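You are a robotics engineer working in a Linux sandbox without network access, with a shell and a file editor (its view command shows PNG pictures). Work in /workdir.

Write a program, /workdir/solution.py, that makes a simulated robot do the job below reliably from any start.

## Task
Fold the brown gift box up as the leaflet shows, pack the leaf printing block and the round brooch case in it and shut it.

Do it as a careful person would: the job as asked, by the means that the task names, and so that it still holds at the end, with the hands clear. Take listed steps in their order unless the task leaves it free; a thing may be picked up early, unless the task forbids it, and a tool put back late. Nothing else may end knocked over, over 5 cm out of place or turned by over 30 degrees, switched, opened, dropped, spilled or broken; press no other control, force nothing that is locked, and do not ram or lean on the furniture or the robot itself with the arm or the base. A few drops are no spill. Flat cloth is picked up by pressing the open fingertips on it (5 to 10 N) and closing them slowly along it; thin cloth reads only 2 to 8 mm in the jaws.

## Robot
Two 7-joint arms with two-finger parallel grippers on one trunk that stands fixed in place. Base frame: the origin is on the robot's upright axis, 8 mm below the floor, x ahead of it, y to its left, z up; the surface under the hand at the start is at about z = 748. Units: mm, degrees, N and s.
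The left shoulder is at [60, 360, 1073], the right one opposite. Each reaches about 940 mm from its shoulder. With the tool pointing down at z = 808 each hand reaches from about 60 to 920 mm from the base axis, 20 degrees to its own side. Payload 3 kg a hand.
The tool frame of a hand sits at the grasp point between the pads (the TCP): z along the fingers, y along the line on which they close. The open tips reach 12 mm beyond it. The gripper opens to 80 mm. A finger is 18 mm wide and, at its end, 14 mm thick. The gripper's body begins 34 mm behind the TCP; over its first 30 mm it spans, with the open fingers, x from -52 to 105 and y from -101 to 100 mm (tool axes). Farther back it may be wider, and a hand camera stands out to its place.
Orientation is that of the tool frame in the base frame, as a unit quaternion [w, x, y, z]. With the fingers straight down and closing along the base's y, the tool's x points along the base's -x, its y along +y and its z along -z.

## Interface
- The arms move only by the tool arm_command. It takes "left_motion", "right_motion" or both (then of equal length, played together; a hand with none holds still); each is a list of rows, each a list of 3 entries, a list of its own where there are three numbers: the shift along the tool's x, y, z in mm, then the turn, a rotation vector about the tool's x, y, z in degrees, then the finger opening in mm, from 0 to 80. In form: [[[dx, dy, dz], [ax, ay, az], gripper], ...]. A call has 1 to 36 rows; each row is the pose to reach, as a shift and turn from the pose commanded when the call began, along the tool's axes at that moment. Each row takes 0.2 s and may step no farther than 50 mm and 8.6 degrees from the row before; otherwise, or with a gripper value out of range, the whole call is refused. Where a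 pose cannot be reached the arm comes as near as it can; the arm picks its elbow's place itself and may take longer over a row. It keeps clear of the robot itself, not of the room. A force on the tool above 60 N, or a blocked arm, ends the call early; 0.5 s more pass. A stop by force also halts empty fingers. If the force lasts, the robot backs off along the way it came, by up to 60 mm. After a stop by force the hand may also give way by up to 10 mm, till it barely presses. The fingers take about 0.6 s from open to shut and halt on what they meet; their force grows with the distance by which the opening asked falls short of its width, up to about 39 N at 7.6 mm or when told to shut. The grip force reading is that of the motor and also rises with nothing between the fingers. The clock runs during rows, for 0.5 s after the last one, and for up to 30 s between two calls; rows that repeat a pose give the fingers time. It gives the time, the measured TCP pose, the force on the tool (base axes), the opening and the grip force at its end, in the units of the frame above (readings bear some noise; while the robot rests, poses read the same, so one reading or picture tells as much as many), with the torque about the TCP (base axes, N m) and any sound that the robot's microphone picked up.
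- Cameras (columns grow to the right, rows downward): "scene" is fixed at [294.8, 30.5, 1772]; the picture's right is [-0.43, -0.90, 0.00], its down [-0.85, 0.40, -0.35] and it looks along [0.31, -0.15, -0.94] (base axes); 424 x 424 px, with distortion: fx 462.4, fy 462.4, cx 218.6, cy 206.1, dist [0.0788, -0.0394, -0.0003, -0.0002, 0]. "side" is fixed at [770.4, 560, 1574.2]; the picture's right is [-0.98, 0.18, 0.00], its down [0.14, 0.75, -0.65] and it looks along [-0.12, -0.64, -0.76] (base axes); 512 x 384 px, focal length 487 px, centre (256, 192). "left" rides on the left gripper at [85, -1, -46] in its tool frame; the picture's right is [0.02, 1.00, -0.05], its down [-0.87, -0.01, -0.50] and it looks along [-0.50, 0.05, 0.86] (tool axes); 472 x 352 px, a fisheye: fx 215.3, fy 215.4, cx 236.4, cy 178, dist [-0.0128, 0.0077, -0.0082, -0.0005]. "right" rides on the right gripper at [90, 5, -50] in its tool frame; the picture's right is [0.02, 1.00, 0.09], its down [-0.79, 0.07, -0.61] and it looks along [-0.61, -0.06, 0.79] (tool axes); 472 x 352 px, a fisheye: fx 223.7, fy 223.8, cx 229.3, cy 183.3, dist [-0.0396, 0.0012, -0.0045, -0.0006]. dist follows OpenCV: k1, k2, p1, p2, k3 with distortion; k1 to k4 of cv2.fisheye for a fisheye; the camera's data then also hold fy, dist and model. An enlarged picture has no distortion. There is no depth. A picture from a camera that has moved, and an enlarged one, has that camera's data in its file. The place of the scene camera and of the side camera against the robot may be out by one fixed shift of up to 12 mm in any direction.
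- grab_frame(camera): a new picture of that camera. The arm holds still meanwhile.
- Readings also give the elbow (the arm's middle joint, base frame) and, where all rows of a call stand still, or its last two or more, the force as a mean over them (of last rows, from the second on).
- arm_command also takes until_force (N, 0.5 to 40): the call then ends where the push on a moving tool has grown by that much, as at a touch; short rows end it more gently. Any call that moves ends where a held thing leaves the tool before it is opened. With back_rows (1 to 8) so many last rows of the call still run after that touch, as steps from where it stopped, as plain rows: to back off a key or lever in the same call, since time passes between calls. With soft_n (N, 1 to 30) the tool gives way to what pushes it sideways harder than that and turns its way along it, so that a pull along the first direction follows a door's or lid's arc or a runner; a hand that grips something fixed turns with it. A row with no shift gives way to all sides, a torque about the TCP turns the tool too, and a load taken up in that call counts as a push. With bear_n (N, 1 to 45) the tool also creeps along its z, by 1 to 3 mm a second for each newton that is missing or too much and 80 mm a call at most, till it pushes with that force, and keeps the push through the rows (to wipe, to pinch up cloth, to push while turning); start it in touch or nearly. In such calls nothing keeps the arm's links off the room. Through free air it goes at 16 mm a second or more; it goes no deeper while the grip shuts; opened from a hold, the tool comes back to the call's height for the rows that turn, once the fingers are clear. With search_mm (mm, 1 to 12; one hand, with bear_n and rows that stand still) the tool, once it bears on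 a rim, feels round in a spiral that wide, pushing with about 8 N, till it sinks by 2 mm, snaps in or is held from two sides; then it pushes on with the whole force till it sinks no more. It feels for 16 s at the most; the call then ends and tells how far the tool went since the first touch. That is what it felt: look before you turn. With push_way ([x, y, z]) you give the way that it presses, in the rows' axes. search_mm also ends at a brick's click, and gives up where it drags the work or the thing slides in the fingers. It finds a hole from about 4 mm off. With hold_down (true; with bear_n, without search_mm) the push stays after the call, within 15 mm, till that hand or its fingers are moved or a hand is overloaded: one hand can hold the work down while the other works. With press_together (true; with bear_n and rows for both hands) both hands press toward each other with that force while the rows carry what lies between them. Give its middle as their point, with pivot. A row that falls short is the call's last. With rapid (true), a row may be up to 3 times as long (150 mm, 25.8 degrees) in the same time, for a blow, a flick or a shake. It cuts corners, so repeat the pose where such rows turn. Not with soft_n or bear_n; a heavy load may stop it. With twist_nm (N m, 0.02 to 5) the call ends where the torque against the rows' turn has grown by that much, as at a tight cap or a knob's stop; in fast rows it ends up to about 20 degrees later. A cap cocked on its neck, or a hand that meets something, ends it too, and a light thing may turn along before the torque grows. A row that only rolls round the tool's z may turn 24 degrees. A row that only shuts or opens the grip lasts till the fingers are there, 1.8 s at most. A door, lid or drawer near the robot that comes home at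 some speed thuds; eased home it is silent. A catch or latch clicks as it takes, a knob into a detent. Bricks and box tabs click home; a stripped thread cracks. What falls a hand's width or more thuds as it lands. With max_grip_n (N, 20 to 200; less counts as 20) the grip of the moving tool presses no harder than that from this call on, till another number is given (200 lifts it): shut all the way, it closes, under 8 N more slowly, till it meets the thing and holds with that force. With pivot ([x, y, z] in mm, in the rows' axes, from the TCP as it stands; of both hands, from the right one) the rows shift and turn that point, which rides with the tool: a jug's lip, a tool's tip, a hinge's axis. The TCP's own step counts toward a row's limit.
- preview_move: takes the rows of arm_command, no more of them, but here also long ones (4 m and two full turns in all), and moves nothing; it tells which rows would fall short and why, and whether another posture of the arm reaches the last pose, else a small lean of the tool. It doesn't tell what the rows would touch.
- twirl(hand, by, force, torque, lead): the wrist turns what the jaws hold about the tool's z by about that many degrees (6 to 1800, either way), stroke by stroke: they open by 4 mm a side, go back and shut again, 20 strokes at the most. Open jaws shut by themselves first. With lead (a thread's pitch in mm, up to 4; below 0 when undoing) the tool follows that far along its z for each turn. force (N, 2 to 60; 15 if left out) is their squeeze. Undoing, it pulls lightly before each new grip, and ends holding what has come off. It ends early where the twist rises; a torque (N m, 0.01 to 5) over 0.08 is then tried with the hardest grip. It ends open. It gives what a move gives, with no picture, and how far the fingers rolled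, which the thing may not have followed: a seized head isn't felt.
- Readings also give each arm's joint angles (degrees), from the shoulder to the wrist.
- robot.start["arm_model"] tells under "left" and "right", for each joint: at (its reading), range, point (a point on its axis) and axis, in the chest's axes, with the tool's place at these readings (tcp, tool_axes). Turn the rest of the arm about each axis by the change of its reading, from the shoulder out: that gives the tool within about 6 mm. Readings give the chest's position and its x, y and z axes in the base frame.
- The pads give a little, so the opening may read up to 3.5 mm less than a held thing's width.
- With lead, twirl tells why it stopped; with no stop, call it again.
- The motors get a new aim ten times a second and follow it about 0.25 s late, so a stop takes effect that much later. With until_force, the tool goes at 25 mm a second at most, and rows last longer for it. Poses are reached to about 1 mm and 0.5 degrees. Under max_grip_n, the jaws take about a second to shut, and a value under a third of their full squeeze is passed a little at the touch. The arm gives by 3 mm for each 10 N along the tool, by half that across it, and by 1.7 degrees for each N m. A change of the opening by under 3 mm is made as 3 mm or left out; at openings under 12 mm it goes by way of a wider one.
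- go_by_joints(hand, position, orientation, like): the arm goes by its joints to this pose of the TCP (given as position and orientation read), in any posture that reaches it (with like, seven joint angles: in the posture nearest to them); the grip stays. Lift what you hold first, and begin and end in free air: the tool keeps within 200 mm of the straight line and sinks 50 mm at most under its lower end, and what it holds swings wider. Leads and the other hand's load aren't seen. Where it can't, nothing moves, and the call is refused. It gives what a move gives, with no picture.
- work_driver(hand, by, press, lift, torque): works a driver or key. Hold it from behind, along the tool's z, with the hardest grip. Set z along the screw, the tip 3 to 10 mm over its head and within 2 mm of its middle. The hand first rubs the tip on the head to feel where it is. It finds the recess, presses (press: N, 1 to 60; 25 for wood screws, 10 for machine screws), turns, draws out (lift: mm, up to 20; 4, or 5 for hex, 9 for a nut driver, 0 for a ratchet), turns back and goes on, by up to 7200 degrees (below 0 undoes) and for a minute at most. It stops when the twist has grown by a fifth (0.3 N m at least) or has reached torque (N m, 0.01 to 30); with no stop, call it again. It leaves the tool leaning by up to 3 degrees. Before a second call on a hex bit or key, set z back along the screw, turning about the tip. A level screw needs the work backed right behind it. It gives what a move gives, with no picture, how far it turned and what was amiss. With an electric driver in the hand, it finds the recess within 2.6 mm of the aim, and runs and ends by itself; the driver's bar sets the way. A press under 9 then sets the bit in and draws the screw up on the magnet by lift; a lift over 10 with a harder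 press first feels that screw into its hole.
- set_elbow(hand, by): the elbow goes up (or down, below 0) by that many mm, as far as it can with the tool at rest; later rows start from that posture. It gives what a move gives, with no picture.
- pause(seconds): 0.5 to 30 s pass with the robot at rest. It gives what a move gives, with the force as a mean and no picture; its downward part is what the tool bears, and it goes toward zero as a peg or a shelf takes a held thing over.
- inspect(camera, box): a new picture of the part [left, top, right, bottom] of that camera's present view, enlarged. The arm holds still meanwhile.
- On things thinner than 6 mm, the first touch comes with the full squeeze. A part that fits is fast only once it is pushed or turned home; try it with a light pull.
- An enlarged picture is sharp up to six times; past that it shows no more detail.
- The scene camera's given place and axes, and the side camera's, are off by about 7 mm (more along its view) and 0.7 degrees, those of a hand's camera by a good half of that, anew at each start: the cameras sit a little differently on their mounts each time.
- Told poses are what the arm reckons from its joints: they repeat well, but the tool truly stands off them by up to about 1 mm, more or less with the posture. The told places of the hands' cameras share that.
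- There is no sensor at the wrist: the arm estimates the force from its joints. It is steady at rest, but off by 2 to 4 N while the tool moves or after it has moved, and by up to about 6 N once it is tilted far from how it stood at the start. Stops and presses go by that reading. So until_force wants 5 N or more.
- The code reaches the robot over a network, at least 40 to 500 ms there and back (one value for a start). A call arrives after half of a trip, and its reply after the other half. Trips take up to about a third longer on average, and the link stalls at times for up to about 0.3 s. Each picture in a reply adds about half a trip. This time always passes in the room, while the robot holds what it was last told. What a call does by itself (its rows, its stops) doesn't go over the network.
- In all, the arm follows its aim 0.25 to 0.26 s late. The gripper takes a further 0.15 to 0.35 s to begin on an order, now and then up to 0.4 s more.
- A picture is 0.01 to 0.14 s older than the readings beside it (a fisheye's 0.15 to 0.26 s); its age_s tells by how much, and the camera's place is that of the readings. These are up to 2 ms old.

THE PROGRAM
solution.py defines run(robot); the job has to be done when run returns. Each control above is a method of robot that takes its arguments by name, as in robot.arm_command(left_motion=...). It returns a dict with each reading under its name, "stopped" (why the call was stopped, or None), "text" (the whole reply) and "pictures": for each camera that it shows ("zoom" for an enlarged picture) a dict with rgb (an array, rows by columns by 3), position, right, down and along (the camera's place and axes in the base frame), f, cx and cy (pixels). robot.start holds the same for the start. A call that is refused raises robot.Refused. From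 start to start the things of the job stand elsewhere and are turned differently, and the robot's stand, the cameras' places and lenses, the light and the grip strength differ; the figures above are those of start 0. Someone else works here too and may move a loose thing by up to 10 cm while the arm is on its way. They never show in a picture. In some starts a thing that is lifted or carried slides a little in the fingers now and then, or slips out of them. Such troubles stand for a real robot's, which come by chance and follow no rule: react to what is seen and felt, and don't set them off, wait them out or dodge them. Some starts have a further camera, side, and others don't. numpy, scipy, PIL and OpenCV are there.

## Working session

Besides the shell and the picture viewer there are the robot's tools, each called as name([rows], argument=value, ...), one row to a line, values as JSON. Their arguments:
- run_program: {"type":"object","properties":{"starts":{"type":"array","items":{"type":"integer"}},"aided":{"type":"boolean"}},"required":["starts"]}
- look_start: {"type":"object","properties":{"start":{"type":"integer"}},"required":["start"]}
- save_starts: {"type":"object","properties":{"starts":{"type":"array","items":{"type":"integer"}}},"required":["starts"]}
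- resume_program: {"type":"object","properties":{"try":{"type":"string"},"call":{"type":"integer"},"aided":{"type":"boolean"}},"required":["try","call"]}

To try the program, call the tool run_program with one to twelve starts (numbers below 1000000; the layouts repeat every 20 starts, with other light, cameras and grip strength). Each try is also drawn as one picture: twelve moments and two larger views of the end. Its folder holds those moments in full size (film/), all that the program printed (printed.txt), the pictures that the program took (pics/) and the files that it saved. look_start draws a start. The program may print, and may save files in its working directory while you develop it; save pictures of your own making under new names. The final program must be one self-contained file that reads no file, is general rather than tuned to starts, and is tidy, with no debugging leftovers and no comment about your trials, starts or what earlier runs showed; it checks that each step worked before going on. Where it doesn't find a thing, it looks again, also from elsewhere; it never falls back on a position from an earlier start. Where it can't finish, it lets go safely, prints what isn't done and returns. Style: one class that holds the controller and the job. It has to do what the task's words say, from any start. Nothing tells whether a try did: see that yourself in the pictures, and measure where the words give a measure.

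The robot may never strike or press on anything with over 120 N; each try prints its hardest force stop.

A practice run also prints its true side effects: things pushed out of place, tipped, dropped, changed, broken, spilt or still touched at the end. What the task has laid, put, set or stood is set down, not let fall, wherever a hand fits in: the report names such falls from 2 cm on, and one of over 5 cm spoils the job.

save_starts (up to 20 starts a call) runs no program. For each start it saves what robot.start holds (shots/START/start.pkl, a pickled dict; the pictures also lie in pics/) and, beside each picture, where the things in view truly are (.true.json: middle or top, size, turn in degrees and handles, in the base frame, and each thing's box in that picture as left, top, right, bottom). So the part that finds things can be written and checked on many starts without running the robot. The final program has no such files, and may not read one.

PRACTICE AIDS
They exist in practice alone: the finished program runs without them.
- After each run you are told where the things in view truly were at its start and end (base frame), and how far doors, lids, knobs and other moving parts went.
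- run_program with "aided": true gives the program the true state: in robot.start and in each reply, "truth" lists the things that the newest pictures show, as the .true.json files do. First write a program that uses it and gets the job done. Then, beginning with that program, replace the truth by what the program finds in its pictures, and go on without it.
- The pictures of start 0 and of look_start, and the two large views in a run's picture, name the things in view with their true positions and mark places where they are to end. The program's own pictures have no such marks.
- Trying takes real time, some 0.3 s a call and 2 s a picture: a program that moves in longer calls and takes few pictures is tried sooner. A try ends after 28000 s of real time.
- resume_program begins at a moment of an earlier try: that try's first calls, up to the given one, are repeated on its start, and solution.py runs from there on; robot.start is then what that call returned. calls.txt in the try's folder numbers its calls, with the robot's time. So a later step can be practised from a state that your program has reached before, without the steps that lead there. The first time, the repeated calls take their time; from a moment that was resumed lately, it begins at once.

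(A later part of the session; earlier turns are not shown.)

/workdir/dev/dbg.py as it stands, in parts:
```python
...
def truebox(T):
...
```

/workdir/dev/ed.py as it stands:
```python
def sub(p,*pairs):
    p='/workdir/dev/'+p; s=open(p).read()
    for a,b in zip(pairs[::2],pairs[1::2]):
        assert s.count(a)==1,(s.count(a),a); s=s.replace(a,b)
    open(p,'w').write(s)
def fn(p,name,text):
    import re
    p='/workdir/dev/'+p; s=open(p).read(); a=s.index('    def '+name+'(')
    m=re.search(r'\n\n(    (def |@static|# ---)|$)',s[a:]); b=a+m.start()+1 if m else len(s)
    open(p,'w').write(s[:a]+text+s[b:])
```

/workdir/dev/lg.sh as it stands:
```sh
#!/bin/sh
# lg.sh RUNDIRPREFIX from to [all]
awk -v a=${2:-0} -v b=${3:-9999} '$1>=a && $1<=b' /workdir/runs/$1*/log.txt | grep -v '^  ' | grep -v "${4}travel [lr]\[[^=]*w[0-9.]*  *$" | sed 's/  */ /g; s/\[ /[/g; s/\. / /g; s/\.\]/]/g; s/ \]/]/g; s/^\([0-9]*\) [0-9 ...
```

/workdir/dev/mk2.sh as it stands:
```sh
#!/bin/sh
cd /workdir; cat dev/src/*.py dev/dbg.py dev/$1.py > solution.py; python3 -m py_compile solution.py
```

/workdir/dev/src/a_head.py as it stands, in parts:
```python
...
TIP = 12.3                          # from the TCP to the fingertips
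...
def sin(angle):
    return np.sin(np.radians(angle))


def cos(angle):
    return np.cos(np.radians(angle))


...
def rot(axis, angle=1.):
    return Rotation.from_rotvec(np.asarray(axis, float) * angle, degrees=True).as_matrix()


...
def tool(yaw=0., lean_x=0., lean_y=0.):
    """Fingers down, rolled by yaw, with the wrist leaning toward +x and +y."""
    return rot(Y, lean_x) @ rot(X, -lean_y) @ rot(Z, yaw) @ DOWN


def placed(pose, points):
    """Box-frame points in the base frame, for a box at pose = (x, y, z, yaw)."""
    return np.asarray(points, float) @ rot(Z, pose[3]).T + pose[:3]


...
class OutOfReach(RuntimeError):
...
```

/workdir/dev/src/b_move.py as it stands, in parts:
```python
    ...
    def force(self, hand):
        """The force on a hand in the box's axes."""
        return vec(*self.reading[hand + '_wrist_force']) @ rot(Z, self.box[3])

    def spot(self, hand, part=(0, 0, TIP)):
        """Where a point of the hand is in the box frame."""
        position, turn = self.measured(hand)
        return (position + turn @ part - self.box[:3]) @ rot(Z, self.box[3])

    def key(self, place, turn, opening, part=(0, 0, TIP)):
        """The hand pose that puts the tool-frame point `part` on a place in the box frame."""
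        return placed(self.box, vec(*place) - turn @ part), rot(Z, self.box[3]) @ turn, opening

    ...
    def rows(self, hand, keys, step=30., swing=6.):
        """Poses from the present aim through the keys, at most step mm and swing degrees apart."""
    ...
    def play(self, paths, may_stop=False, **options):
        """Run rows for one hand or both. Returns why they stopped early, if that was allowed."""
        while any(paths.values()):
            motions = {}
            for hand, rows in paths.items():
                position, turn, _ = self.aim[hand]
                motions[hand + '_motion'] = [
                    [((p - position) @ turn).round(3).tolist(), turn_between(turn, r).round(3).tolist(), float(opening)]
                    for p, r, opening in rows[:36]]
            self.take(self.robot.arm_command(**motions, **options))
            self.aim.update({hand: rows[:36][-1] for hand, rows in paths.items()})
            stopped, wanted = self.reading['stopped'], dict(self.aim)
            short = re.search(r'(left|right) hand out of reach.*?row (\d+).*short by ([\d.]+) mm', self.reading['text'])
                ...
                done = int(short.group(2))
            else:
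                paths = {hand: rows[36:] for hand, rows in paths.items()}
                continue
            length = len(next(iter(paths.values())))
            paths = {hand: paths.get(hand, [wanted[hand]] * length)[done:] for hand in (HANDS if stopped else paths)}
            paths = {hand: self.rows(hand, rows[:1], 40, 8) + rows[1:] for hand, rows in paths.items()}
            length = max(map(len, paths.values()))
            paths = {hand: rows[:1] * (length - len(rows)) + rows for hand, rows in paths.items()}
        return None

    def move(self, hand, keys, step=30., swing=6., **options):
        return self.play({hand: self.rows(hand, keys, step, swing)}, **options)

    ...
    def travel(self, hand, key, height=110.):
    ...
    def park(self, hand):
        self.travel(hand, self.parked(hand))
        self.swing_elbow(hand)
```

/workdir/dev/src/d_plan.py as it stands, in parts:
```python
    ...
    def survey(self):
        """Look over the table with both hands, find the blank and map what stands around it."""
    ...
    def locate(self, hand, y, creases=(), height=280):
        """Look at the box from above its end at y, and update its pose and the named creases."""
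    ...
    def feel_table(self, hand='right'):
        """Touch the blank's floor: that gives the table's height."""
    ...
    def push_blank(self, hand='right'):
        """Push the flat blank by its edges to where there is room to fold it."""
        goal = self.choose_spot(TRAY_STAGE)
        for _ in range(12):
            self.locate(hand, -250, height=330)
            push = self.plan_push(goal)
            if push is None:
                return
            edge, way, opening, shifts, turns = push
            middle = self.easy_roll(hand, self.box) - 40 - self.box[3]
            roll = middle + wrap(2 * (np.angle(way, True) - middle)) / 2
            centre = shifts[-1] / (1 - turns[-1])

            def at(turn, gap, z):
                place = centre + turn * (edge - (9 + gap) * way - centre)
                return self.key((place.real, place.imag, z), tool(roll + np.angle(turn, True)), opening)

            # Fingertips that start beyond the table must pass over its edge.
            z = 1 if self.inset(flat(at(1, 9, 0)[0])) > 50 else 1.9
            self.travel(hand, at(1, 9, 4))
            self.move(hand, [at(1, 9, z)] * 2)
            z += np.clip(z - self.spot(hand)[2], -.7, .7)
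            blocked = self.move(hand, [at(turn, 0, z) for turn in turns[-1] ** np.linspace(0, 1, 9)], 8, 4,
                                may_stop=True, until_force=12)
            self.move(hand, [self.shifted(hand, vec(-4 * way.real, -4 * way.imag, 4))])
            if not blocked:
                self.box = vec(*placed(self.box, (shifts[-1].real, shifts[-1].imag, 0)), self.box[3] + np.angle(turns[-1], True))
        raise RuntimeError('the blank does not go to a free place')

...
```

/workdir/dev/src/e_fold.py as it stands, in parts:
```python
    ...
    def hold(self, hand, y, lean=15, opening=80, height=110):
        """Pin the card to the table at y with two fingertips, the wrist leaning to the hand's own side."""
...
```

```bash
cd /workdir && echo 26; C=170 dev/lg.sh 049_start26 182 236;  echo 24; C=170 dev/lg.sh 049_start24 177 198; echo 31; C=170 dev/lg.sh 049_start31 180 193; echo 27; C=170 dev/lg.sh 049_start27 173 194
```

```text
26
182 pinch_end l[-0.5 144.8 30.2] F[2 -2 3] w5 sw18 WEAK5 row 12 (left hand): HELD wt=11 iw=33 bw=4 err[-0.3 -3.1 -0.4 -0.2] tilt4
183 pinch_end l[-0.3 147.5 31.1] F[1 -6 1] w5.8 sw17 fw=4 wt=10 err[0.4 -4.3 -0.4 -0] tilt5
184 grip l[-0.5 145.4 31.9] F[1 -12 -0] w2.9 sw17 wt=12 iw=39 tilt4
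185 fold_front l[0 83.9 87.1] F[-3 4 -1] w2.9 Lfe=88 Rfe=89 fw=84 wt=1 iw=0 bw=7 tilt7
186 wait l[0.3 83.7 87.2] F[-2 4 -2] w2.9 
187 fold_front l[0.5 117.6 77.3] F[1 -1 -1] w2.9 fw=49 wt=7 iw=17
188 grip l[-0.2 118.1 77.7] F[1 0 0] w33.8 iw=14 bw=1 tilt1
189 fold_front l[0.4 183.2 53.6] F[1 1 1] w33.8 fw=47 iw=13 bw=0 tilt0
190 fold_front l[1 68.8 46.7] F[-2 10 8] w34.9 Lfe=97 Rfe=108 fw=91 wt=40 iw=64
191 fold_front l[2.7 71 29.1] F[-1 16 25] w31.3 Ls=84 Lfe=92 Rfe=95 wt=36 iw=102
192 fold_front l[2.7 76.5 24.4] F[-1 13 16] w21.1 Ls=86 Rfe=92 wt=44 iw=112
193 fold_front l[2.7 80 19.9] F[3 10 9] w13.7 Ls=88 Lfe=90 Rfe=90 wt=51 iw=120
194 fold_front l[2.6 82.4 18.8] F[1 15 11] w8.8 wt=58 iw=122
194 STEP lock_front() 
195 lock_front l[2.6 82.2 18.6] F[-7 28 39] w8.8 wt=59 iw=120
196 lock_front l[-0.2 80.6 10.5] F[-1 -1 -0] w16 fw=90 wt=54 iw=119
197 lock_front l[0.9 81.7 9.2] F[1 1 8] w16 wt=56
198 lock_front l[1.1 82.1 8.2] F[-1 0 15] w16 wt=66 iw=110
199 lock_front l[1.3 82.8 7.9] F[-5 6 23] w16.2 sw-15 Rs=88 wt=69 iw=108
200 lock_front l[1.5 83.1 8] F[-4 5 25] w16.4 sw-15 
201 lock_front l[1.9 82.8 8.1] F[-4 8 31] w16.2 sw-16 
202 wait l[2 82.8 8] F[-4 7 31] w16 sw-16 
203 lock_front l[0.7 80.8 8.4] F[0 -1 1] w16 iw=105
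204 lock_front l[0.5 82 8.6] F[-7 21 23] w9.2 wt=66 iw=114
205 lock_front l[0.4 80.2 10.2] F[2 2 -1] w13.3 wt=62 iw=112
206 lock_front l[0.2 80.4 8.8] F[0 2 8] w13.3 wt=64 iw=111
207 lock_front l[0.4 81 8.3] F[-1 4 15] w13.1 wt=69 iw=108
208 lock_front l[0.6 81.5 8] F[-5 10 24] w13.7 
209 lock_front l[0.8 81.8 8] F[-6 9 26] w14 sw-15 
210 lock_front l[1 82.2 7.9] F[-6 15 35] w14.6 sw-16 
211 wait l[1.1 82.2 7.9] F[-6 14 35] w14.4 sw-16 
212 lock_front l[0.3 80.2 8.4] F[2 3 2] w13.7 wt=68
213 lock_front l[0.5 81.7 8.2] F[-6 25 27] w9.2 wt=66 iw=114
214 lock_front l[0.1 80.6 10.6] F[0 0 -2] w16.4 wt=62 iw=112
215 lock_front l[0.4 82.6 8.7] F[0 1 9] w16.2 wt=65
216 lock_front l[0.6 82.6 8.3] F[-2 3 14] w16.6 wt=69 iw=108
217 lock_front l[1 82.6 8.2] F[-5 7 23] w16.6 sw-15 
218 lock_front l[1.4 82.7 8.2] F[-5 7 26] w16.6 sw-16 
219 lock_front l[2 82.6 8] F[-8 12 37] w16.4 sw-16 
220 wait l[2.2 82.6 8] F[-8 11 37] w16.4 sw-16 
221 lock_front l[0.1 80.8 8.3] F[1 0 1] w16.4 iw=105
222 lock_front l[0.3 81.9 8.4] F[-12 23 28] w9.2 wt=67 iw=113
223 lock_front l[0.5 80.1 10.2] F[0 4 0] w12.1 wt=60 iw=116
224 lock_front l[0.9 81 8.5] F[1 7 8] w11.7 wt=64 iw=114
225 lock_front l[1.3 81.5 7.6] F[-3 11 16] w11.3 Ls=88 wt=73 iw=106
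226 lock_front l[2.5 81.7 7.1] F[0 2 3] w11.2 WEAK4 heard: click, click | row 2 (left hand): HELD wt=79 iw=101 err[-2 -3.6 -0.4 0.5]
227 lock_front l[2.5 81.7 7] F[3 6 22] w11.2 
228 lock_front l[2.4 82.1 6.7] F[0 11 28] w11.3 sw-15 wt=83 iw=98
229 lock_front l[2.6 82.4 6] F[-5 20 39] w11.9 sw-16 wt=89 iw=91
230 wait l[2.7 82.4 5.6] F[-4 18 38] w11.9 sw-16 Ls=90 Rs=90 wt=92 iw=88
231 lock_front l[0 80.5 6.1] F[1 1 -1] w10.8 WEAK6 row 6 (left hand): HELD wt=91
232 lock_front l[-0.2 80.1 7.5] F[-1 6 -1] w11.2 tilt1
233 lock_front l[0.2 77.6 7.8] F[1 0 -1] w30.1 tilt0
233 STEP carry_tray() 
234 carry_tray l[0.4 77.9 24.6] F[1 1 -2] w30.1 
235 grip l[0.2 80.5 25.5] F[-1 10 3] w9.5 iw=90
236 travel r[-0.4 -106.6 12.7] F[-2 0 -1] w79.7 sw36 err[-4.4 0.1 -0.4 0.1]
24
177 grip l[-0.6 143.2 31] F[0 -14 -1] w3.4 sw26 wt=12 iw=38 tilt4
178 fold_front l[1.2 83.2 86.6] F[-1 4 -1] w2.9 Ls=85 Lfe=88 Rfe=89 fw=82 wt=1 iw=1 bw=6 tilt6
179 wait l[1.4 83 86.6] F[-1 4 -1] w2.9 tilt7
180 fold_front l[0.9 117.4 76.5] F[0 0 -1] w2.9 Lfe=87 fw=46 wt=8 iw=18
181 grip l[0.6 117.8 76.8] F[-1 1 -0] w33.9 iw=15 bw=1 err[-0.6 -2.4 -0.1 -1] tilt1
182 fold_front l[0.9 182.9 52.8] F[-2 0 -1] w33.9 sw19 wt=6 iw=14 tilt0
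183 fold_front l[0.8 66.4 46.2] F[-2 5 5] w34.4 Rs=87 Lfe=96 Rfe=100 fw=91 wt=60 iw=44 err[-1.7 -1.6 -0.1 -0.7]
184 fold_front l[1.5 69.4 18] F[0 4 4] w28.7 Ls=88 Lfe=92 Rfe=92 wt=75 iw=76
185 fold_front l[1.5 74.7 16.5] F[-1 3 2] w18.3 Rs=88 Lfe=91 Rfe=91 wt=76 iw=90
186 fold_front l[1.4 77.2 17.3] F[-3 1 -1] w12.7 WEAK2 row 4 (left hand): HELD Lfe=90 Rfe=90 fw=90 wt=68 iw=106
187 fold_front l[-0.2 77.8 15.6] F[0 -2 0] w12.7 bw=-0
188 fold_front l[-0.3 78.9 15] F[0 -3 -1] w9.2 wt=70 iw=110
188 STEP lock_front() 
189 lock_front l[0.5 78.6 11.1] F[-6 10 23] w9.2 
190 lock_front l[0.1 81.5 9.4] F[-2 -2 -1] w16.7 
191 lock_front l[0.4 82.7 8.2] F[-2 -3 8] w16.7 sw-15 wt=76 iw=104
192 lock_front l[0.5 83.1 7.9] F[-5 2 17] w17.4 sw-16 heard: click, click fw=91 wt=80 iw=101
193 lock_front l[0.7 83.1 7.5] F[-4 6 21] w17.4 sw-16 wt=86 iw=94
194 lock_front l[0.9 83.3 7.1] F[-5 4 28] w17.6 sw-17 Ls=89 Rs=89 wt=90 iw=90
195 lock_front l[1 83.1 7.3] F[-6 6 31] w16.9 sw-18 wt=92 iw=88
196 wait l[1.1 83 7.1] F[-6 5 30] w16.9 sw-18 wt=94 iw=87
197 lock_front l[0.2 82.4 6.9] F[-2 -2 -1] w16.7 fw=90
198 lock_front l[0.4 79.3 7.8] F[0 1 -1] w29.7 wt=93
198 STEP carry_tray() 
31
180 pinch_end l[-1.3 142.3 31.1] F[2 -16 -2] w3.4 sw19 fw=3 wt=11 iw=39 bw=5 tilt5
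181 grip l[-1.3 142.3 31] F[2 -15 -2] w3.4 sw19 
182 fold_front l[0.1 84.3 85.9] F[-1 5 -2] w2.8 Rs=86 Lfe=88 Rfe=88 fw=80 wt=1 iw=3 bw=7 tilt7
183 wait l[0.4 83.4 86] F[0 4 -2] w2.8 fw=81 iw=2
184 fold_front l[0.4 117 76.4] F[1 -1 -4] w2.8 Rfe=87 fw=44 wt=7 iw=20 tilt8
185 grip l[0 117.6 76.6] F[0 0 -2] w33.9 fw=46 iw=17 bw=1 tilt1
186 fold_front l[0.1 182.8 52.8] F[2 2 -1] w33.9 iw=16 bw=0 tilt0
187 fold_front l[1.3 65.8 48.6] F[3 5 8] w33.6 Ls=64 Rs=64 Lfe=156 Rfe=156 fw=110 wt=44 iw=31 err[-0.8 -1.4 -0.4 0.1]
188 fold_front l[0.7 63 26.9] F[1 -3 18] w28.3 Lfe=171 Rfe=172 fw=107 wt=103 iw=25
189 fold_front l[0.6 69.2 27.7] F[-2 -2 18] w22.4 Rs=67 Lfe=170 Rfe=170 fw=98 wt=128 iw=10
190 fold_front l[0.6 73.1 28.1] F[-3 2 20] w18.8 Lfe=168 Rfe=169 fw=93 wt=140 iw=2
191 fold_front l[0.6 73.7 28.1] F[-2 1 19] w18.5 wt=142
191 STEP lock_front() 
192 lock_front l[0.7 73.8 28.1] F[-10 15 51] w18.5 fw=92
193 lock_front l[0.6 74.6 28.1] F[-3 1 29] w18.5 
27
173 grip l[0 150.4 30.4] F[2 -3 3] w3.9 sw21 
174 fold_front l[0.1 84.4 87.2] F[1 3 4] w2.1 Lfe=88 Rfe=89 fw=83 wt=-2 iw=11
175 wait l[0 84.2 87.2] F[2 1 3] w2.1 
176 fold_front l[-0.4 118.9 76] F[3 0 0] w2.1 fw=50 wt=1 iw=28 bw=0
177 grip l[-0.9 119.3 76.4] F[0 -1 0] w34.2 Rfe=88 fw=47
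178 fold_front l[-1.1 184.3 52.8] F[-1 -3 3] w34.2 
179 fold_front l[0.3 67.9 49] F[-3 7 13] w33.6 Rs=87 Lfe=98 Rfe=113 fw=91 wt=41 iw=60
180 fold_front l[0.5 66.4 24] F[1 -4 14] w27 sw-15 Ls=86 Lfe=91 Rfe=90 fw=90 wt=44 iw=105
181 fold_front l[-0.7 73.1 16.8] F[-3 -3 2] w18.3 sw-15 WEAK3 row 5 (left hand): HELD Ls=87 Rs=88 Lfe=90 wt=47 iw=118 err[-0.1 0.7 -1 -0]
182 fold_front l[-0.3 74.3 16.2] F[-4 -4 2] w18.3 sw-15 iw=120
183 fold_front l[-0.2 76.4 15.3] F[-4 -8 -1] w11.4 wt=52 iw=123
184 fold_front l[0 77.8 14.5] F[-3 -7 0] w8.7 sw-15 wt=57
184 STEP lock_front() 
185 lock_front l[-0.1 77.3 13.8] F[-7 6 31] w8.7 wt=58 iw=121
186 lock_front l[0.3 80.8 10.8] F[-3 -7 4] w16.2 
187 lock_front l[0.5 81.3 8.8] F[-3 -5 9] w16.2 sw-15 wt=59 iw=120
188 lock_front l[0.6 81.4 8.3] F[-4 -3 18] w16.2 sw-16 wt=65 iw=115
189 lock_front l[0.8 81.4 7.7] F[-3 -2 23] w16.2 sw-17 Ls=88 wt=72 iw=108
190 lock_front l[0.9 81.6 7] F[-3 -2 28] w16.5 sw-17 heard: click, click Rs=89 wt=79 iw=101
191 lock_front l[1 81.5 6.8] F[-5 -1 30] w16.2 sw-18 wt=82 iw=99
192 wait l[1.1 81.3 5.9] F[-4 -2 28] w16.2 sw-18 wt=90 iw=91
193 lock_front l[0.6 81.1 6.6] F[-1 -6 -2] w16.2 
194 lock_front l[0.1 79.3 7.7] F[-1 0 -1] w30.3 wt=89
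194 STEP carry_tray() 
```

```bash
cd /workdir && echo 27; C=170 dev/lg.sh 049_start27 204 241;  echo 26; C=170 dev/lg.sh 049_start26 262 292 | grep -v 'hold\|FIT'; echo 24; C=170 dev/lg.sh 049_start24 232 259| grep -v 'hold\|FIT'
```

```text
27
206 FIT [457 -129 1] 1.00 err[-1.2 -0.5 -1 0.4]
206 STEP raise_back() 
216 hold l[0.2 -154.4 5] F[-5 6 19] w69.6 sw34 
217 hold l[0.2 -154.4 4.9] F[-8 11 30] w69.6 sw34 
220 FIT [458 -131 1] 1.00 err[-0.6 -1.6 -1 0.3]
222 lift_edge r[-0.3 -336.8 1.3] F[-1 -10 4] w0 sw25 
222 LAG 3 
223 lift_edge r[-0.3 -319.7 33.7] F[-2 -13 12] w0 sw24 fl=53
224 lift_edge r[0.4 -341.8 37.5] F[2 1 0] w0 sw24 fl=23
227 FIT [458 -131 1] 1.00 20 err[-0.7 -1.3 -1 0.4]
229 pinch_end r[0.6 -277.1 39.6] F[1 -3 -2] w48.9 fl=62
230 pinch_end r[0.3 -294.3 21.8] F[3 0 -1] w3 WEAK5 row 10 (right hand): HELD 
231 pinch_end r[0.4 -294.8 21.5] F[4 0 2] w3.3 fl=60
232 grip r[0.4 -294.3 21.8] F[5 0 2] w2.7 
234 travel l[-0.3 -137.6 79.4] F[0 -2 0] w69.6 sw32 err[0.6 -1.1 -1 0.1]
239 hold_wall l[0.1 80.9 52.3] F[-1 2 27] w49.5 sw47 
240 raise_back r[-0.1 -81.7 226.6] F[-1 -2 -1] w2.7 sw21 bw=82 lid=9 fl=-2
241 raise_back r[-0.3 -295.6 22.1] F[2 -1 0] w2.7 WEAK4 row 25 (right hand): the force on the tool passed its limit at 60 N (the readings are from after the stop); the co
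241 Traceback (most recent call last):
26
262 lift_edge r[0.4 -319.7 33.3] F[-4 -9 8] w0 sw35 fl=54
263 lift_edge r[0.3 -341.1 37.4] F[-2 3 -3] w0 sw35 fl=23
268 pinch_end r[0.2 -276.5 40.2] F[-2 -4 -3] w49.3 fl=63
269 pinch_end r[0.3 -293.8 21.3] F[-1 1 0] w3.2 fl=61
270 grip r[0.3 -293.8 21.2] F[0 5 -0] w2.9 
272 travel l[-0.4 -139.3 77.1] F[0 3 -2] w69.7 sw33 err[-0.6 0.2 -0.4 0.1]
278 raise_back r[0.6 -82.4 226.8] F[-4 -1 -0] w2.9 sw30 WEAK24 bw=83 lid=9 fl=-2
279 raise_back r[0.6 -295.9 21.5] F[-5 0 9] w2.9 WEAK22 Lbe=89 lid=-1 fl=61 err[-1.1 1.2 -0.4 0]
280 raise_back l[0.3 30.7 133.1] F[0 2 -0] w79.6 sw48 Rbe=89 tilt1
282 travel l[0.3 60.4 218] F[1 1 -1] w79.6 sw50 bw=2
289 grip r[1.5 -292.5 23.6] F[-3 8 6] w69.3 lid=0 fl=30
292 STEP fold_wings() 
24
235 pinch_end r[0.6 -276.3 39.9] F[0 -4 -1] w49.7 fl=62
236 pinch_end r[0.2 -293.8 20.7] F[0 0 1] w3.4 fl=60
237 grip r[0.3 -294 20.6] F[-1 0 1] w3.4 
238 travel l[-2.8 -151.6 11.1] F[-3 1 -3] w69.6 sw34 fl=58 err[3.5 -1.4 -0.1 -0.9]
240 travel l[0.2 109.8 130.3] F[-3 0 -0] w49.6 sw21 err[1.6 -1.8 -0.1 -0.5]
243 travel l[-0.3 82.1 57.6] F[-2 0 0] w49.6 sw49 err[0.5 -1.5 -0.1 -0.3]
245 raise_back r[-0.2 -82.1 227.5] F[0 -2 -0] w2.9 sw20 bw=82 lid=10 fl=-2 err[-0.3 -0.3 -0.1 -0.4] tilt1
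246 raise_back r[0.4 -294.3 21.4] F[-3 -2 11] w2.9 Lbe=89 fw=90 lid=-1 fl=61 tilt0
247 raise_back l[-0.3 30.3 132.6] F[-2 0 -2] w79.9 sw51 Rbe=88 err[-2.4 -1 -0.1 0.1] tilt1
249 travel l[-0.1 60.5 218] F[-2 -1 -1] w79.9 sw54 bw=2
256 grip r[1.1 -292.5 23.5] F[-1 5 9] w68 fl=31 err[-4.7 0.7 -1.1 0.4]
259 STEP fold_wings() 
```

```bash
cd /workdir && echo 26; C=170 dev/lg.sh 049_start26 330 357; C=170 dev/lg.sh 049_start26 425 462 | grep -v GOOD; echo 24; C=170 dev/lg.sh 049_start24 458 478; echo 35; C=170 dev/lg.sh 046 | grep -A14 'STEP shut'
```

```text
26
330 FIT [561 -50 16] 0.96 92 94 err[-1 -1.1 -0.3 0.2]
330 STEP fold_flap() 
332 overfold r[-0.3 -286.1 29.1] F[-4 -3 0] w30.1 fl=103
333 wait r[0.2 -285.9 28.9] F[-4 -2 0] w30.1 
334 overfold r[0.1 -318.2 18] F[-2 2 -2] w30.1 fl=61
341 FIT [562 -50 16] 0.94 60 err[0.3 -1.8 -0.3 0.1]
341 STEP stand_lid() 
342 travel l[0.5 -152.9 8.5] F[1 2 -0] w41.6 sw33 tilt0
348 hold_wall l[0.2 81.1 52.6] F[2 4 26] w49.7 sw53 
351 FIT [562 -50 15] 0.99 3 err[0.2 -2.2 -0.3 0.1]
353 stand_lid r[0.8 -253.3 93.9] F[-3 -30 11] w59.9 fl=7 err[1.7 -8.9 -0.3 -0.1]
354 stand_lid r[-0.2 -110.3 84.3] F[-1 0 -3] w59.9 bw=55 lid=40 err[0 -3 -0.3 -0.2]
355 stand_lid r[-0.1 -62 87.2] F[-1 -1 0] w59.9 bw=78 lid=52
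356 wait r[-0.1 -62 87.3] F[-1 -1 0] w59.9 
357 stand_lid r[0.2 -292.6 136.4] F[1 3 -4] w59.9 lid=26 fl=-6
357 STEP pack_goods() 
441 STEP shut_lid() 
448 hold_wall l[-0.1 81.5 52.2] F[0 4 26] w49.5 sw57 
449 travel r[-0.8 -352.2 28.6] F[-2 0 -2] w79.9 WEAK25 
450 roll_lid r[-0.8 -76.6 69.7] F[-2 -3 -4] w79.9 WEAK24 bw=82 lid=41
451 roll_lid r[-0.7 -62.6 75] F[-1 -3 -4] w79.9 WEAK24 bw=87 lid=40
452 roll_lid r[-0.3 -48.8 61.4] F[0 -1 1] w79.9 WEAK24 Lbe=90 Rbe=90 bw=90 lid=67 fl=-25
453 roll_lid l[0 111.7 76.1] F[0 2 0] w49.5 sw55 lid=68 fl=-6
454 roll_lid l[-0.1 70.4 72] F[0 4 0] w49.5 sw56 fl=-13
455 roll_lid l[0.1 77.3 61.2] F[0 3 0] w49.5 sw56 r[-0.1 -44.2 52] F[-4 -1 4] w79.7 lid=82 fl=-44 err[-1.8 -2.9 -0.3 0.3]
456 roll_lid l[0.1 106.5 63.8] F[0 3 -0] w49.5 sw54 lid=83 fl=-16
457 roll_lid r[0.2 -43.7 47.7] F[-2 0 3] w79.9 lid=89 fl=-39
458 wait r[0.4 -43.6 47.5] F[-2 0 4] w79.9 
459 roll_lid r[-0.7 -53.7 105.7] F[-3 2 -1] w79.9 Lbe=89 Rbe=89 bw=82 lid=63 fl=-6
460 travel r[35.3 -307.4 280.1] F[0 0 -1] w79.9 lid=55
461 wait r[35.3 -307.4 280.1] F[0 0 -1] w79.9 
24
458 GOOD case ((-13-38j), 0) ((-13-39j), -59, 3, 0) 
458 STEP shut_lid() 
465 hold_wall l[0.7 82.5 51.9] F[-1 4 26] w49.6 sw55 
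466 travel r[-0.3 -352.5 28.8] F[1 -1 2] w79.9 WEAK23 fw=90
467 roll_lid r[0.1 -77 70.8] F[-1 0 1] w79.9 WEAK22 Rbe=89 bw=83 lid=38
468 roll_lid r[0.1 -62.2 75.6] F[0 1 0] w79.9 WEAK23 bw=89
469 roll_lid r[0.1 -48.1 62.2] F[0 -4 3] w79.8 WEAK22 Lbe=90 Rbe=90 bw=90 lid=66 fl=-21
470 roll_lid l[0 112.1 76.5] F[-2 2 -2] w49.6 sw57 fw=89 lid=68 fl=-6
471 roll_lid l[0.3 71.1 72.9] F[-2 1 -0] w49.6 sw56 lid=66 fl=-12 err[0.5 -2.4 -0.1 -0.9]
472 roll_lid l[0.1 77.7 61.1] F[-3 3 -1] w49.6 sw55 r[0.5 -44.3 53.6] F[1 -2 5] w79.8 lid=80 fl=-49 err[-0.1 -4.4 -0.1 0.2]
473 roll_lid l[0.4 107.2 64.3] F[-1 -1 -1] w49.6 sw57 lid=82 fl=-14
474 roll_lid r[0.7 -43.3 48.6] F[1 0 4] w79.9 lid=88 fl=-38
475 wait r[0.9 -43.3 48.6] F[1 0 4] w79.9 
476 roll_lid r[-0.3 -53.3 106.5] F[0 -1 1] w79.9 Lbe=89 Rbe=89 bw=82 lid=61 fl=-6 err[-0.1 -6.8 -0.1 0.2]
477 travel r[30.2 -310.5 278.9] F[1 0 -0] w79.9 Rbe=88
35
453 STEP shut_lid() 
455 hold_wall l[1 82.2 51.7] F[1 1 30] w49.8 
457 shut_lid r[-0.2 -76.7 69.8] F[0 -3 3] w79.8 Lbe=90 Rbe=90 bw=90 lid=28
458 shut_lid r[-0.7 -62.2 75.1] F[0 -2 2] w79.8 lid=36 tilt1
459 shut_lid r[-0.1 -47.8 60.4] F[1 -1 4] w80.1 lid=68 tilt0
460 shut_lid l[-0.6 111.9 76.3] F[1 1 0] w50.1 
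461 shut_lid l[0.1 71.7 72.7] F[1 4 0] w50.1 fl=107
462 shut_lid l[0.4 78.2 61.5] F[1 1 -0] w50.1 r[-0.1 -44.7 51.2] F[0 -1 2] w80.1 WEAK0 bw=87 lid=86 fl=91 err[-0.8 -2.3 -0.6 0]
463 shut_lid l[0.4 107.2 64.7] F[1 -1 -0] w50.1 
464 shut_lid r[-0.3 -43.3 46.3] F[0 0 4] w80.1 WEAK0 lid=93 fl=86
465 wait r[-0.3 -43.3 46.2] F[0 1 4] w80.1 WEAK0 
466 shut_lid r[-0.5 -53.3 105.6] F[-1 2 -0] w80.1 WEAK0 
472 travel r[-0.2 -330 150] F[0 1 0] w80.1 err[-0.9 -3.4 -0.6 -0.2]
474 wait r[-0.2 -330 150.1] F[0 1 -0] w80.1 
477 FIT[484 -22 3] 0.68 89 err[0.6 -3.9 -0.6 -0.2]
```

```bash
cd /workdir && C=190 dev/lg.sh 049_start24 37 112;  C=190 dev/lg.sh 049_start24 259 357; grep 'GAP\|leant' runs/049_start24/log.txt | cut -c1-40 | awk '$1>357 || ($1>112 && $1<259)'
```

```text
37 FIT [436 -231 8] 1.00 err[1.1 -0.3 0 -0.8]
37 STEP fold_sides() 
42 hold l[0.3 52.7 6.9] F[-3 4 18] w79.9 sw30 
43 hold l[0.3 52.6 6.7] F[-4 8 33] w79.9 sw30 
46 FIT [436 -232 8] 1.00 err[0.1 -0.9 0 -0.5]
48 lift_edge r[84.3 -2.2 5.1] F[8 0 1] w79.9 
48 LAG 3 
49 lift_edge r[56.4 -1.2 41.5] F[-2 -2 -1] w79.9 Ls=1 err[1.9 0.6 0 0]
50 lift_edge r[85.7 -1.5 47.8] F[-1 0 -1] w79.9 
53 FIT [434 -233 7] 1.00 0 -1 err[0.1 -0.7 -0.1 -0.8]
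55 lift_edge r[-85.1 -1.5 5.1] F[-13 -1 8] w79.9 
55 LAG 3.8 
56 lift_edge r[-58.9 -1.7 42.5] F[0 -1 0] w79.9 err[-3.3 -1.3 -0.1 -1.6]
57 lift_edge r[-86.6 -1.3 48.3] F[0 -1 -0] w79.9 
60 FIT [437 -233 8] 1.00 0 -1 err[0.2 -0.7 -0.1 -0.8]
62 lift_edge r[84.8 -1.5 5.1] F[6 -1 2] w79.9 
62 LAG 3.5 
63 lift_edge r[60.1 -2.4 42.8] F[6 0 1] w79.9 Ls=57 err[3.3 0.3 -0.1 0.1]
64 lift_edge r[86.3 -1.4 48] F[-1 -1 -1] w79.9 Ls=26
67 FIT [434 -234 7] 1.00 20 -1 err[0.4 -0.6 -0.1 -0.7]
69 lift_edge r[-85.6 -1.4 5.4] F[-12 0 8] w79.9 
69 LAG 4.3 
70 lift_edge r[-58.4 -1.5 42.4] F[1 -1 1] w79.9 err[-3.6 -1.4 -0.1 -1.7]
71 lift_edge r[-87.8 -1.5 47.8] F[0 0 0] w79.9 
74 FIT [438 -233 8] 1.00 19 -1 err[0.3 -0.6 -0.1 -0.7]
76 lift_edge r[-86 -1.5 5] F[-14 0 10] w79.9 
76 LAG 4.6 
77 lift_edge r[-63.3 -2.2 43.3] F[-16 -2 12] w80.1 Rs=52 err[-3.3 -1.4 -0.1 -1.5]
78 lift_edge r[-86 -0.8 47.7] F[0 0 0] w79.9 Rs=22
81 FIT [441 -233 8] 1.00 21 18 err[0.2 -0.9 -0.1 -0.6]
82 travel l[-4.3 56.4 13] F[-1 1 -4] w79.9 sw30 err[4.8 -2.3 -0.1 -0.4]
87 hold l[0.2 158.5 5.6] F[0 5 23] w79.9 sw32 
88 hold l[0.2 158.5 5.5] F[-1 8 35] w79.9 sw32 
91 FIT [437 -232 8] 0.97 25 24 err[0.2 -1.3 -1.1 -0.9]
93 overfold r[9.4 38.9 31.4] F[3 -1 7] w76.6 Ls=136 Lfe=-1 Lbe=-1
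94 wait r[8.8 38.7 30.9] F[2 -1 5] w76.4 Ls=138 Lfe=-4 Lbe=-5
95 overfold r[59.2 38.6 38.6] F[-1 0 1] w76 Ls=82 Lfe=-1 Lbe=-1
98 FIT [436 -233 8] 0.97 81 23 err[0.4 -1.3 -0.1 -0.8]
100 overfold r[7.8 38.5 29.3] F[5 1 12] w77.1 Ls=140 Lfe=-5 Lbe=-5
101 wait r[6.3 38.7 27.4] F[2 0 9] w76.4 Ls=144 Lfe=-17 Lbe=-17
102 overfold r[56.8 38.5 39.6] F[0 0 0] w76 Ls=86 Lfe=-5 Lbe=-6
105 FIT [436 -233 8] 0.88 84 23 err[-0.1 -0.9 -0.1 -0.7]
107 overfold r[-7.2 38.9 28.4] F[-10 0 23] w77.8 Rs=141 Rfe=-5 Rbe=-5 err[-1.9 -0.7 -0.1 -1.3]
108 wait r[-4.7 38.9 25.4] F[-5 -1 10] w76.7 Rs=148 Rfe=-28 Rbe=-28
109 overfold r[-55.9 38.7 39.8] F[-1 -1 1] w76 Rs=88 Rfe=-13 Rbe=-13
112 FIT [438 -233 8] 0.74 85 87 err[0.3 -1 -1.1 -0.8]
112 STEP fold_ears("right") 
259 FIT [454 -78 -1] 1.00 28 err[2.4 -0.7 -1.1 -0.7]
259 STEP fold_wings() 
261 lift_edge r[72.3 -212.6 5.7] F[9 0 3] w79.9 
261 LAG 3.8 
262 lift_edge r[49.3 -211.7 35.2] F[0 -1 -0] w79.9 err[1.7 0.6 -1.1 0.1]
263 lift_edge r[75.8 -211.6 42.5] F[0 -1 0] w79.9 
266 FIT [455 -79 -2] 1.00 0 1 err[2.5 -0.7 -1.1 -0.6]
267 travel r[-80.2 -211.5 9.7] F[-1 0 0] w79.9 sw-5 GAP0 
268 lift_edge r[-71.7 -211.9 5.3] F[-9 -1 6] w79.9 sw-5 GAP-4 
268 LAG 3.2 
269 lift_edge r[-48.6 -212 33.7] F[-1 0 1] w79.9 sw-4 GAP-4 err[2.3 -0.6 -1.1 -1.8]
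270 lift_edge r[-75.1 -212 42.3] F[-1 -1 2] w79.9 sw-3 GAP6 
276 FIT [455 -79 -1] 1.00 0 1 err[2.7 -0.6 -1.1 -0.6]
278 lift_edge r[72.5 -212.1 5.6] F[8 -2 7] w79.9 
278 LAG 3.9 
279 lift_edge r[49.5 -211.9 34.4] F[0 -1 0] w79.9 
280 lift_edge r[76.2 -212 42.2] F[-1 0 1] w79.9 
284 FIT [455 -79 -2] 1.00 0 1 err[2.6 -0.8 -1.1 -0.7]
285 travel r[-80.2 -211.5 9.2] F[-1 -1 1] w79.9 sw-5 GAP1 
286 lift_edge r[-72.2 -212.2 5.1] F[-13 -1 8] w79.9 sw-6 GAP-2 
286 LAG 3.7 
287 lift_edge r[-48.6 -211.4 33.9] F[-1 -1 1] w79.9 sw-4 GAP-2 Rw=2 err[2 -1.1 -1.1 -1.9]
288 lift_edge r[-75.3 -211.9 42.1] F[0 -1 1] w79.9 sw-3 GAP8 
294 FIT [456 -79 -1] 1.00 1 4 err[2.5 -0.9 -1.1 -0.7]
296 lift_edge r[72.5 -212.3 5.7] F[8 1 9] w79.9 
296 LAG 4 
297 lift_edge r[48.5 -210.9 33.4] F[0 -1 -0] w79.9 bw=3 err[3.2 -0.6 -1.1 0.4] tilt3
298 lift_edge r[75.7 -211.7 42.4] F[-1 -2 0] w79.9 
302 FIT [455 -80 -2] 1.00 0 4 err[2.5 -1 -1.1 -0.6]
303 travel r[-80 -210.9 10] F[-1 -2 1] w79.9 sw-6 GAP1 
304 lift_edge r[-73 -211.9 5.3] F[-13 1 10] w79.9 sw-6 GAP-3 
304 LAG 4.5 
305 lift_edge r[-51.4 -212.4 33.2] F[-8 -1 3] w79.9 sw-5 GAP-2 Rw=56 err[2.2 -1.1 -1.1 -1.9]
306 lift_edge r[-75.5 -211.7 41.8] F[0 1 1] w79.9 sw-3 GAP8 Rw=25
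312 FIT [455 -79 -1] 1.00 1 24 err[1.9 -0.7 -1.1 -0.6]
314 lift_edge r[72.5 -212.2 5.5] F[8 -1 8] w79.9 
314 LAG 4 
315 lift_edge r[48.7 -211.8 33.1] F[0 -2 0] w79.9 err[3.3 -0.4 -1.1 0.6]
316 lift_edge r[75.9 -211.6 42.1] F[0 0 1] w79.9 
320 FIT [454 -80 -2] 1.00 1 24 err[1.9 -1.1 -1.1 -0.5]
322 lift_edge r[73.1 -212 5.7] F[10 -1 9] w79.9 
322 LAG 4.5 
323 lift_edge r[54.7 -213.8 37] F[13 -4 10] w80.1 Lw=52
324 lift_edge r[75.4 -211.2 42.2] F[0 -1 0] w79.9 Lw=22
328 FIT [454 -80 -3] 0.99 21 23 err[2.7 -0.9 -1.1 -0.8]
329 travel l[-1.2 -149.2 10.1] F[-1 -1 -1] w70 sw33 err[3.7 -3.9 -0.1 -1.5] tilt0
332 travel l[-0.3 -154.1 9.2] F[-1 0 1] w42 sw34 tilt1
333 hold l[0.4 -154.5 5.5] F[-6 7 20] w42 sw34 bw=4 tilt4
334 hold l[0.5 -154.7 5.4] F[-7 8 31] w42 sw34 
337 FIT [454 -78 -2] 1.00 20 23 err[2.9 -0.8 -1.1 -0.7]
339 overfold r[5.7 -231.4 16.9] F[1 -3 4] w76.3 Lw=158
340 wait r[5.7 -231.4 16.6] F[1 -2 4] w76.2 
341 overfold r[46.1 -231.5 33.5] F[-1 0 0] w76 Lw=95
345 FIT [452 -78 -1] 0.99 94 25 err[0.8 -0.8 -1.1 -0.1]
346 travel r[-81.9 -231.2 10] F[-1 -2 2] w76 sw-4 GAP-4 
347 overfold r[-5.7 -231.3 17.3] F[-2 1 4] w76.4 sw15 GAP-4 the right forearm leant on something, up to 30 N Rw=157
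348 wait r[-5.5 -231.5 17.4] F[-2 0 3] w76.4 sw15 GAP-4 
349 overfold r[-47.4 -231.6 33.1] F[2 0 1] w76 sw16 GAP15 Rw=94
350 travel r[-0.1 -305 226.9] F[0 0 1] w79.9 sw-27 
357 FIT [453 -79 -1] 0.91 94 93 err[1.6 -0.5 -1.1 -0.7]
357 STEP fold_flap() 
```

```bash
cd /workdir
cat > /tmp/e.py <<'E'
exec(open('/workdir/dev/ed.py').read())
sub('src/b_move.py',"        while any(paths.values()):\n            motions = {}\n","        for _ in range(12):\n            if not any(paths.values()):\n                return None\n            motions = {}\n",
"            paths = {hand: rows[:1] * (length - len(rows)) + rows for hand, rows in paths.items()}\n        return None\n",
"            paths = {hand: rows[:1] * (length - len(rows)) + rows for hand, rows in paths.items()}\n        raise OutOfReach('an arm does not get on')\n")
E
python3 /tmp/e.py; grep -n 'while' dev/src/*.py
cat > dev/m8.py <<'E'
def main(j):
    j.survey(); j.feel_table(); j.push_blank(); j.park('right')
    def sync():
        t=truebox(j.robot.T); j.box[[0,1,3]]=t[[0,1,3]]; return t
    j.locate('right',-225); sync(); j.hold('left',62,22); j.locate('right',-225)
    for way in (1,-1):
      for push,sink,tilt,da in [(5,-2,2.5,4),(7,-2,2.5,4),(9,-2,2.5,4),(11,-2,2.5,4),(13,-2,2.5,4),(7,-4,2.5,4),(7,-4,3.3,4),(7,-2,2.5,1.5),(7,-2,2.5,9),(9,-3.5,3,4)]:
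        t0=sync(); w=49.5
        def pad(out,z): return j.key((way*(76.5+out),-10,z),tool(90,tilt*way,-22),80,(9,-40*way,TIP))
        def at(a,p,dz=0.): return pad((w-p)*cos(a)+.9*sin(a),1.5+(w-p)*sin(a)-.9*cos(a)+dz)
        def tip(): return j.spot('right',(9,-40*way,TIP))
        def yl(): 
            t=truebox(j.robot.T); return round(-way*((placed(t,(0,-10,0))-placed(t0,(0,-10,0)))@rot(Z,t0[3]))[0],1)
        nm='left side' if way>0 else 'right side'
        if push==5: j.travel('right',at(0,-7,6))
        else: j.move('right',[at(0,-7,25),at(0,-7,6)])
        a0=j.robot.T[nm]['now']
        j.move('right',[at(0,-7,sink),at(0,push,sink)],2.5)
        s=f"{way:2d} p{push} s{sink} t{tilt} d{da} a0={a0:.0f}: in{126-way*tip()[0]:.1f} z{tip()[2]:.1f} y{yl()} F{j.force('right')[[0,2]].round()}"
        j.move('right',[at(a,push) for a in np.arange(da,18.1,da) if a<17.9]+[at(18,push)])
        print(s,f"-> A{j.robot.T[nm]['now']:.0f} in{126-way*tip()[0]:.1f} z{tip()[2]:.1f} y{yl()} F{j.force('right')[[0,2]].round()}",file=open('res.txt','a'))
        j.move('right',[at(18,-9)]); j.move('right',[at(0,-7,25),at(0,14,25),at(0,14,3)])
E
dev/mk2.sh m8
```

```text
dev/src/e_fold.py:67:        """Push a panel over to the angle top and keep it there while its crease takes the set."""
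dev/src/e_fold.py:286:        """Roll the lid down with the right hand, one finger backing the wall, while the left tucks the flap in."""
```

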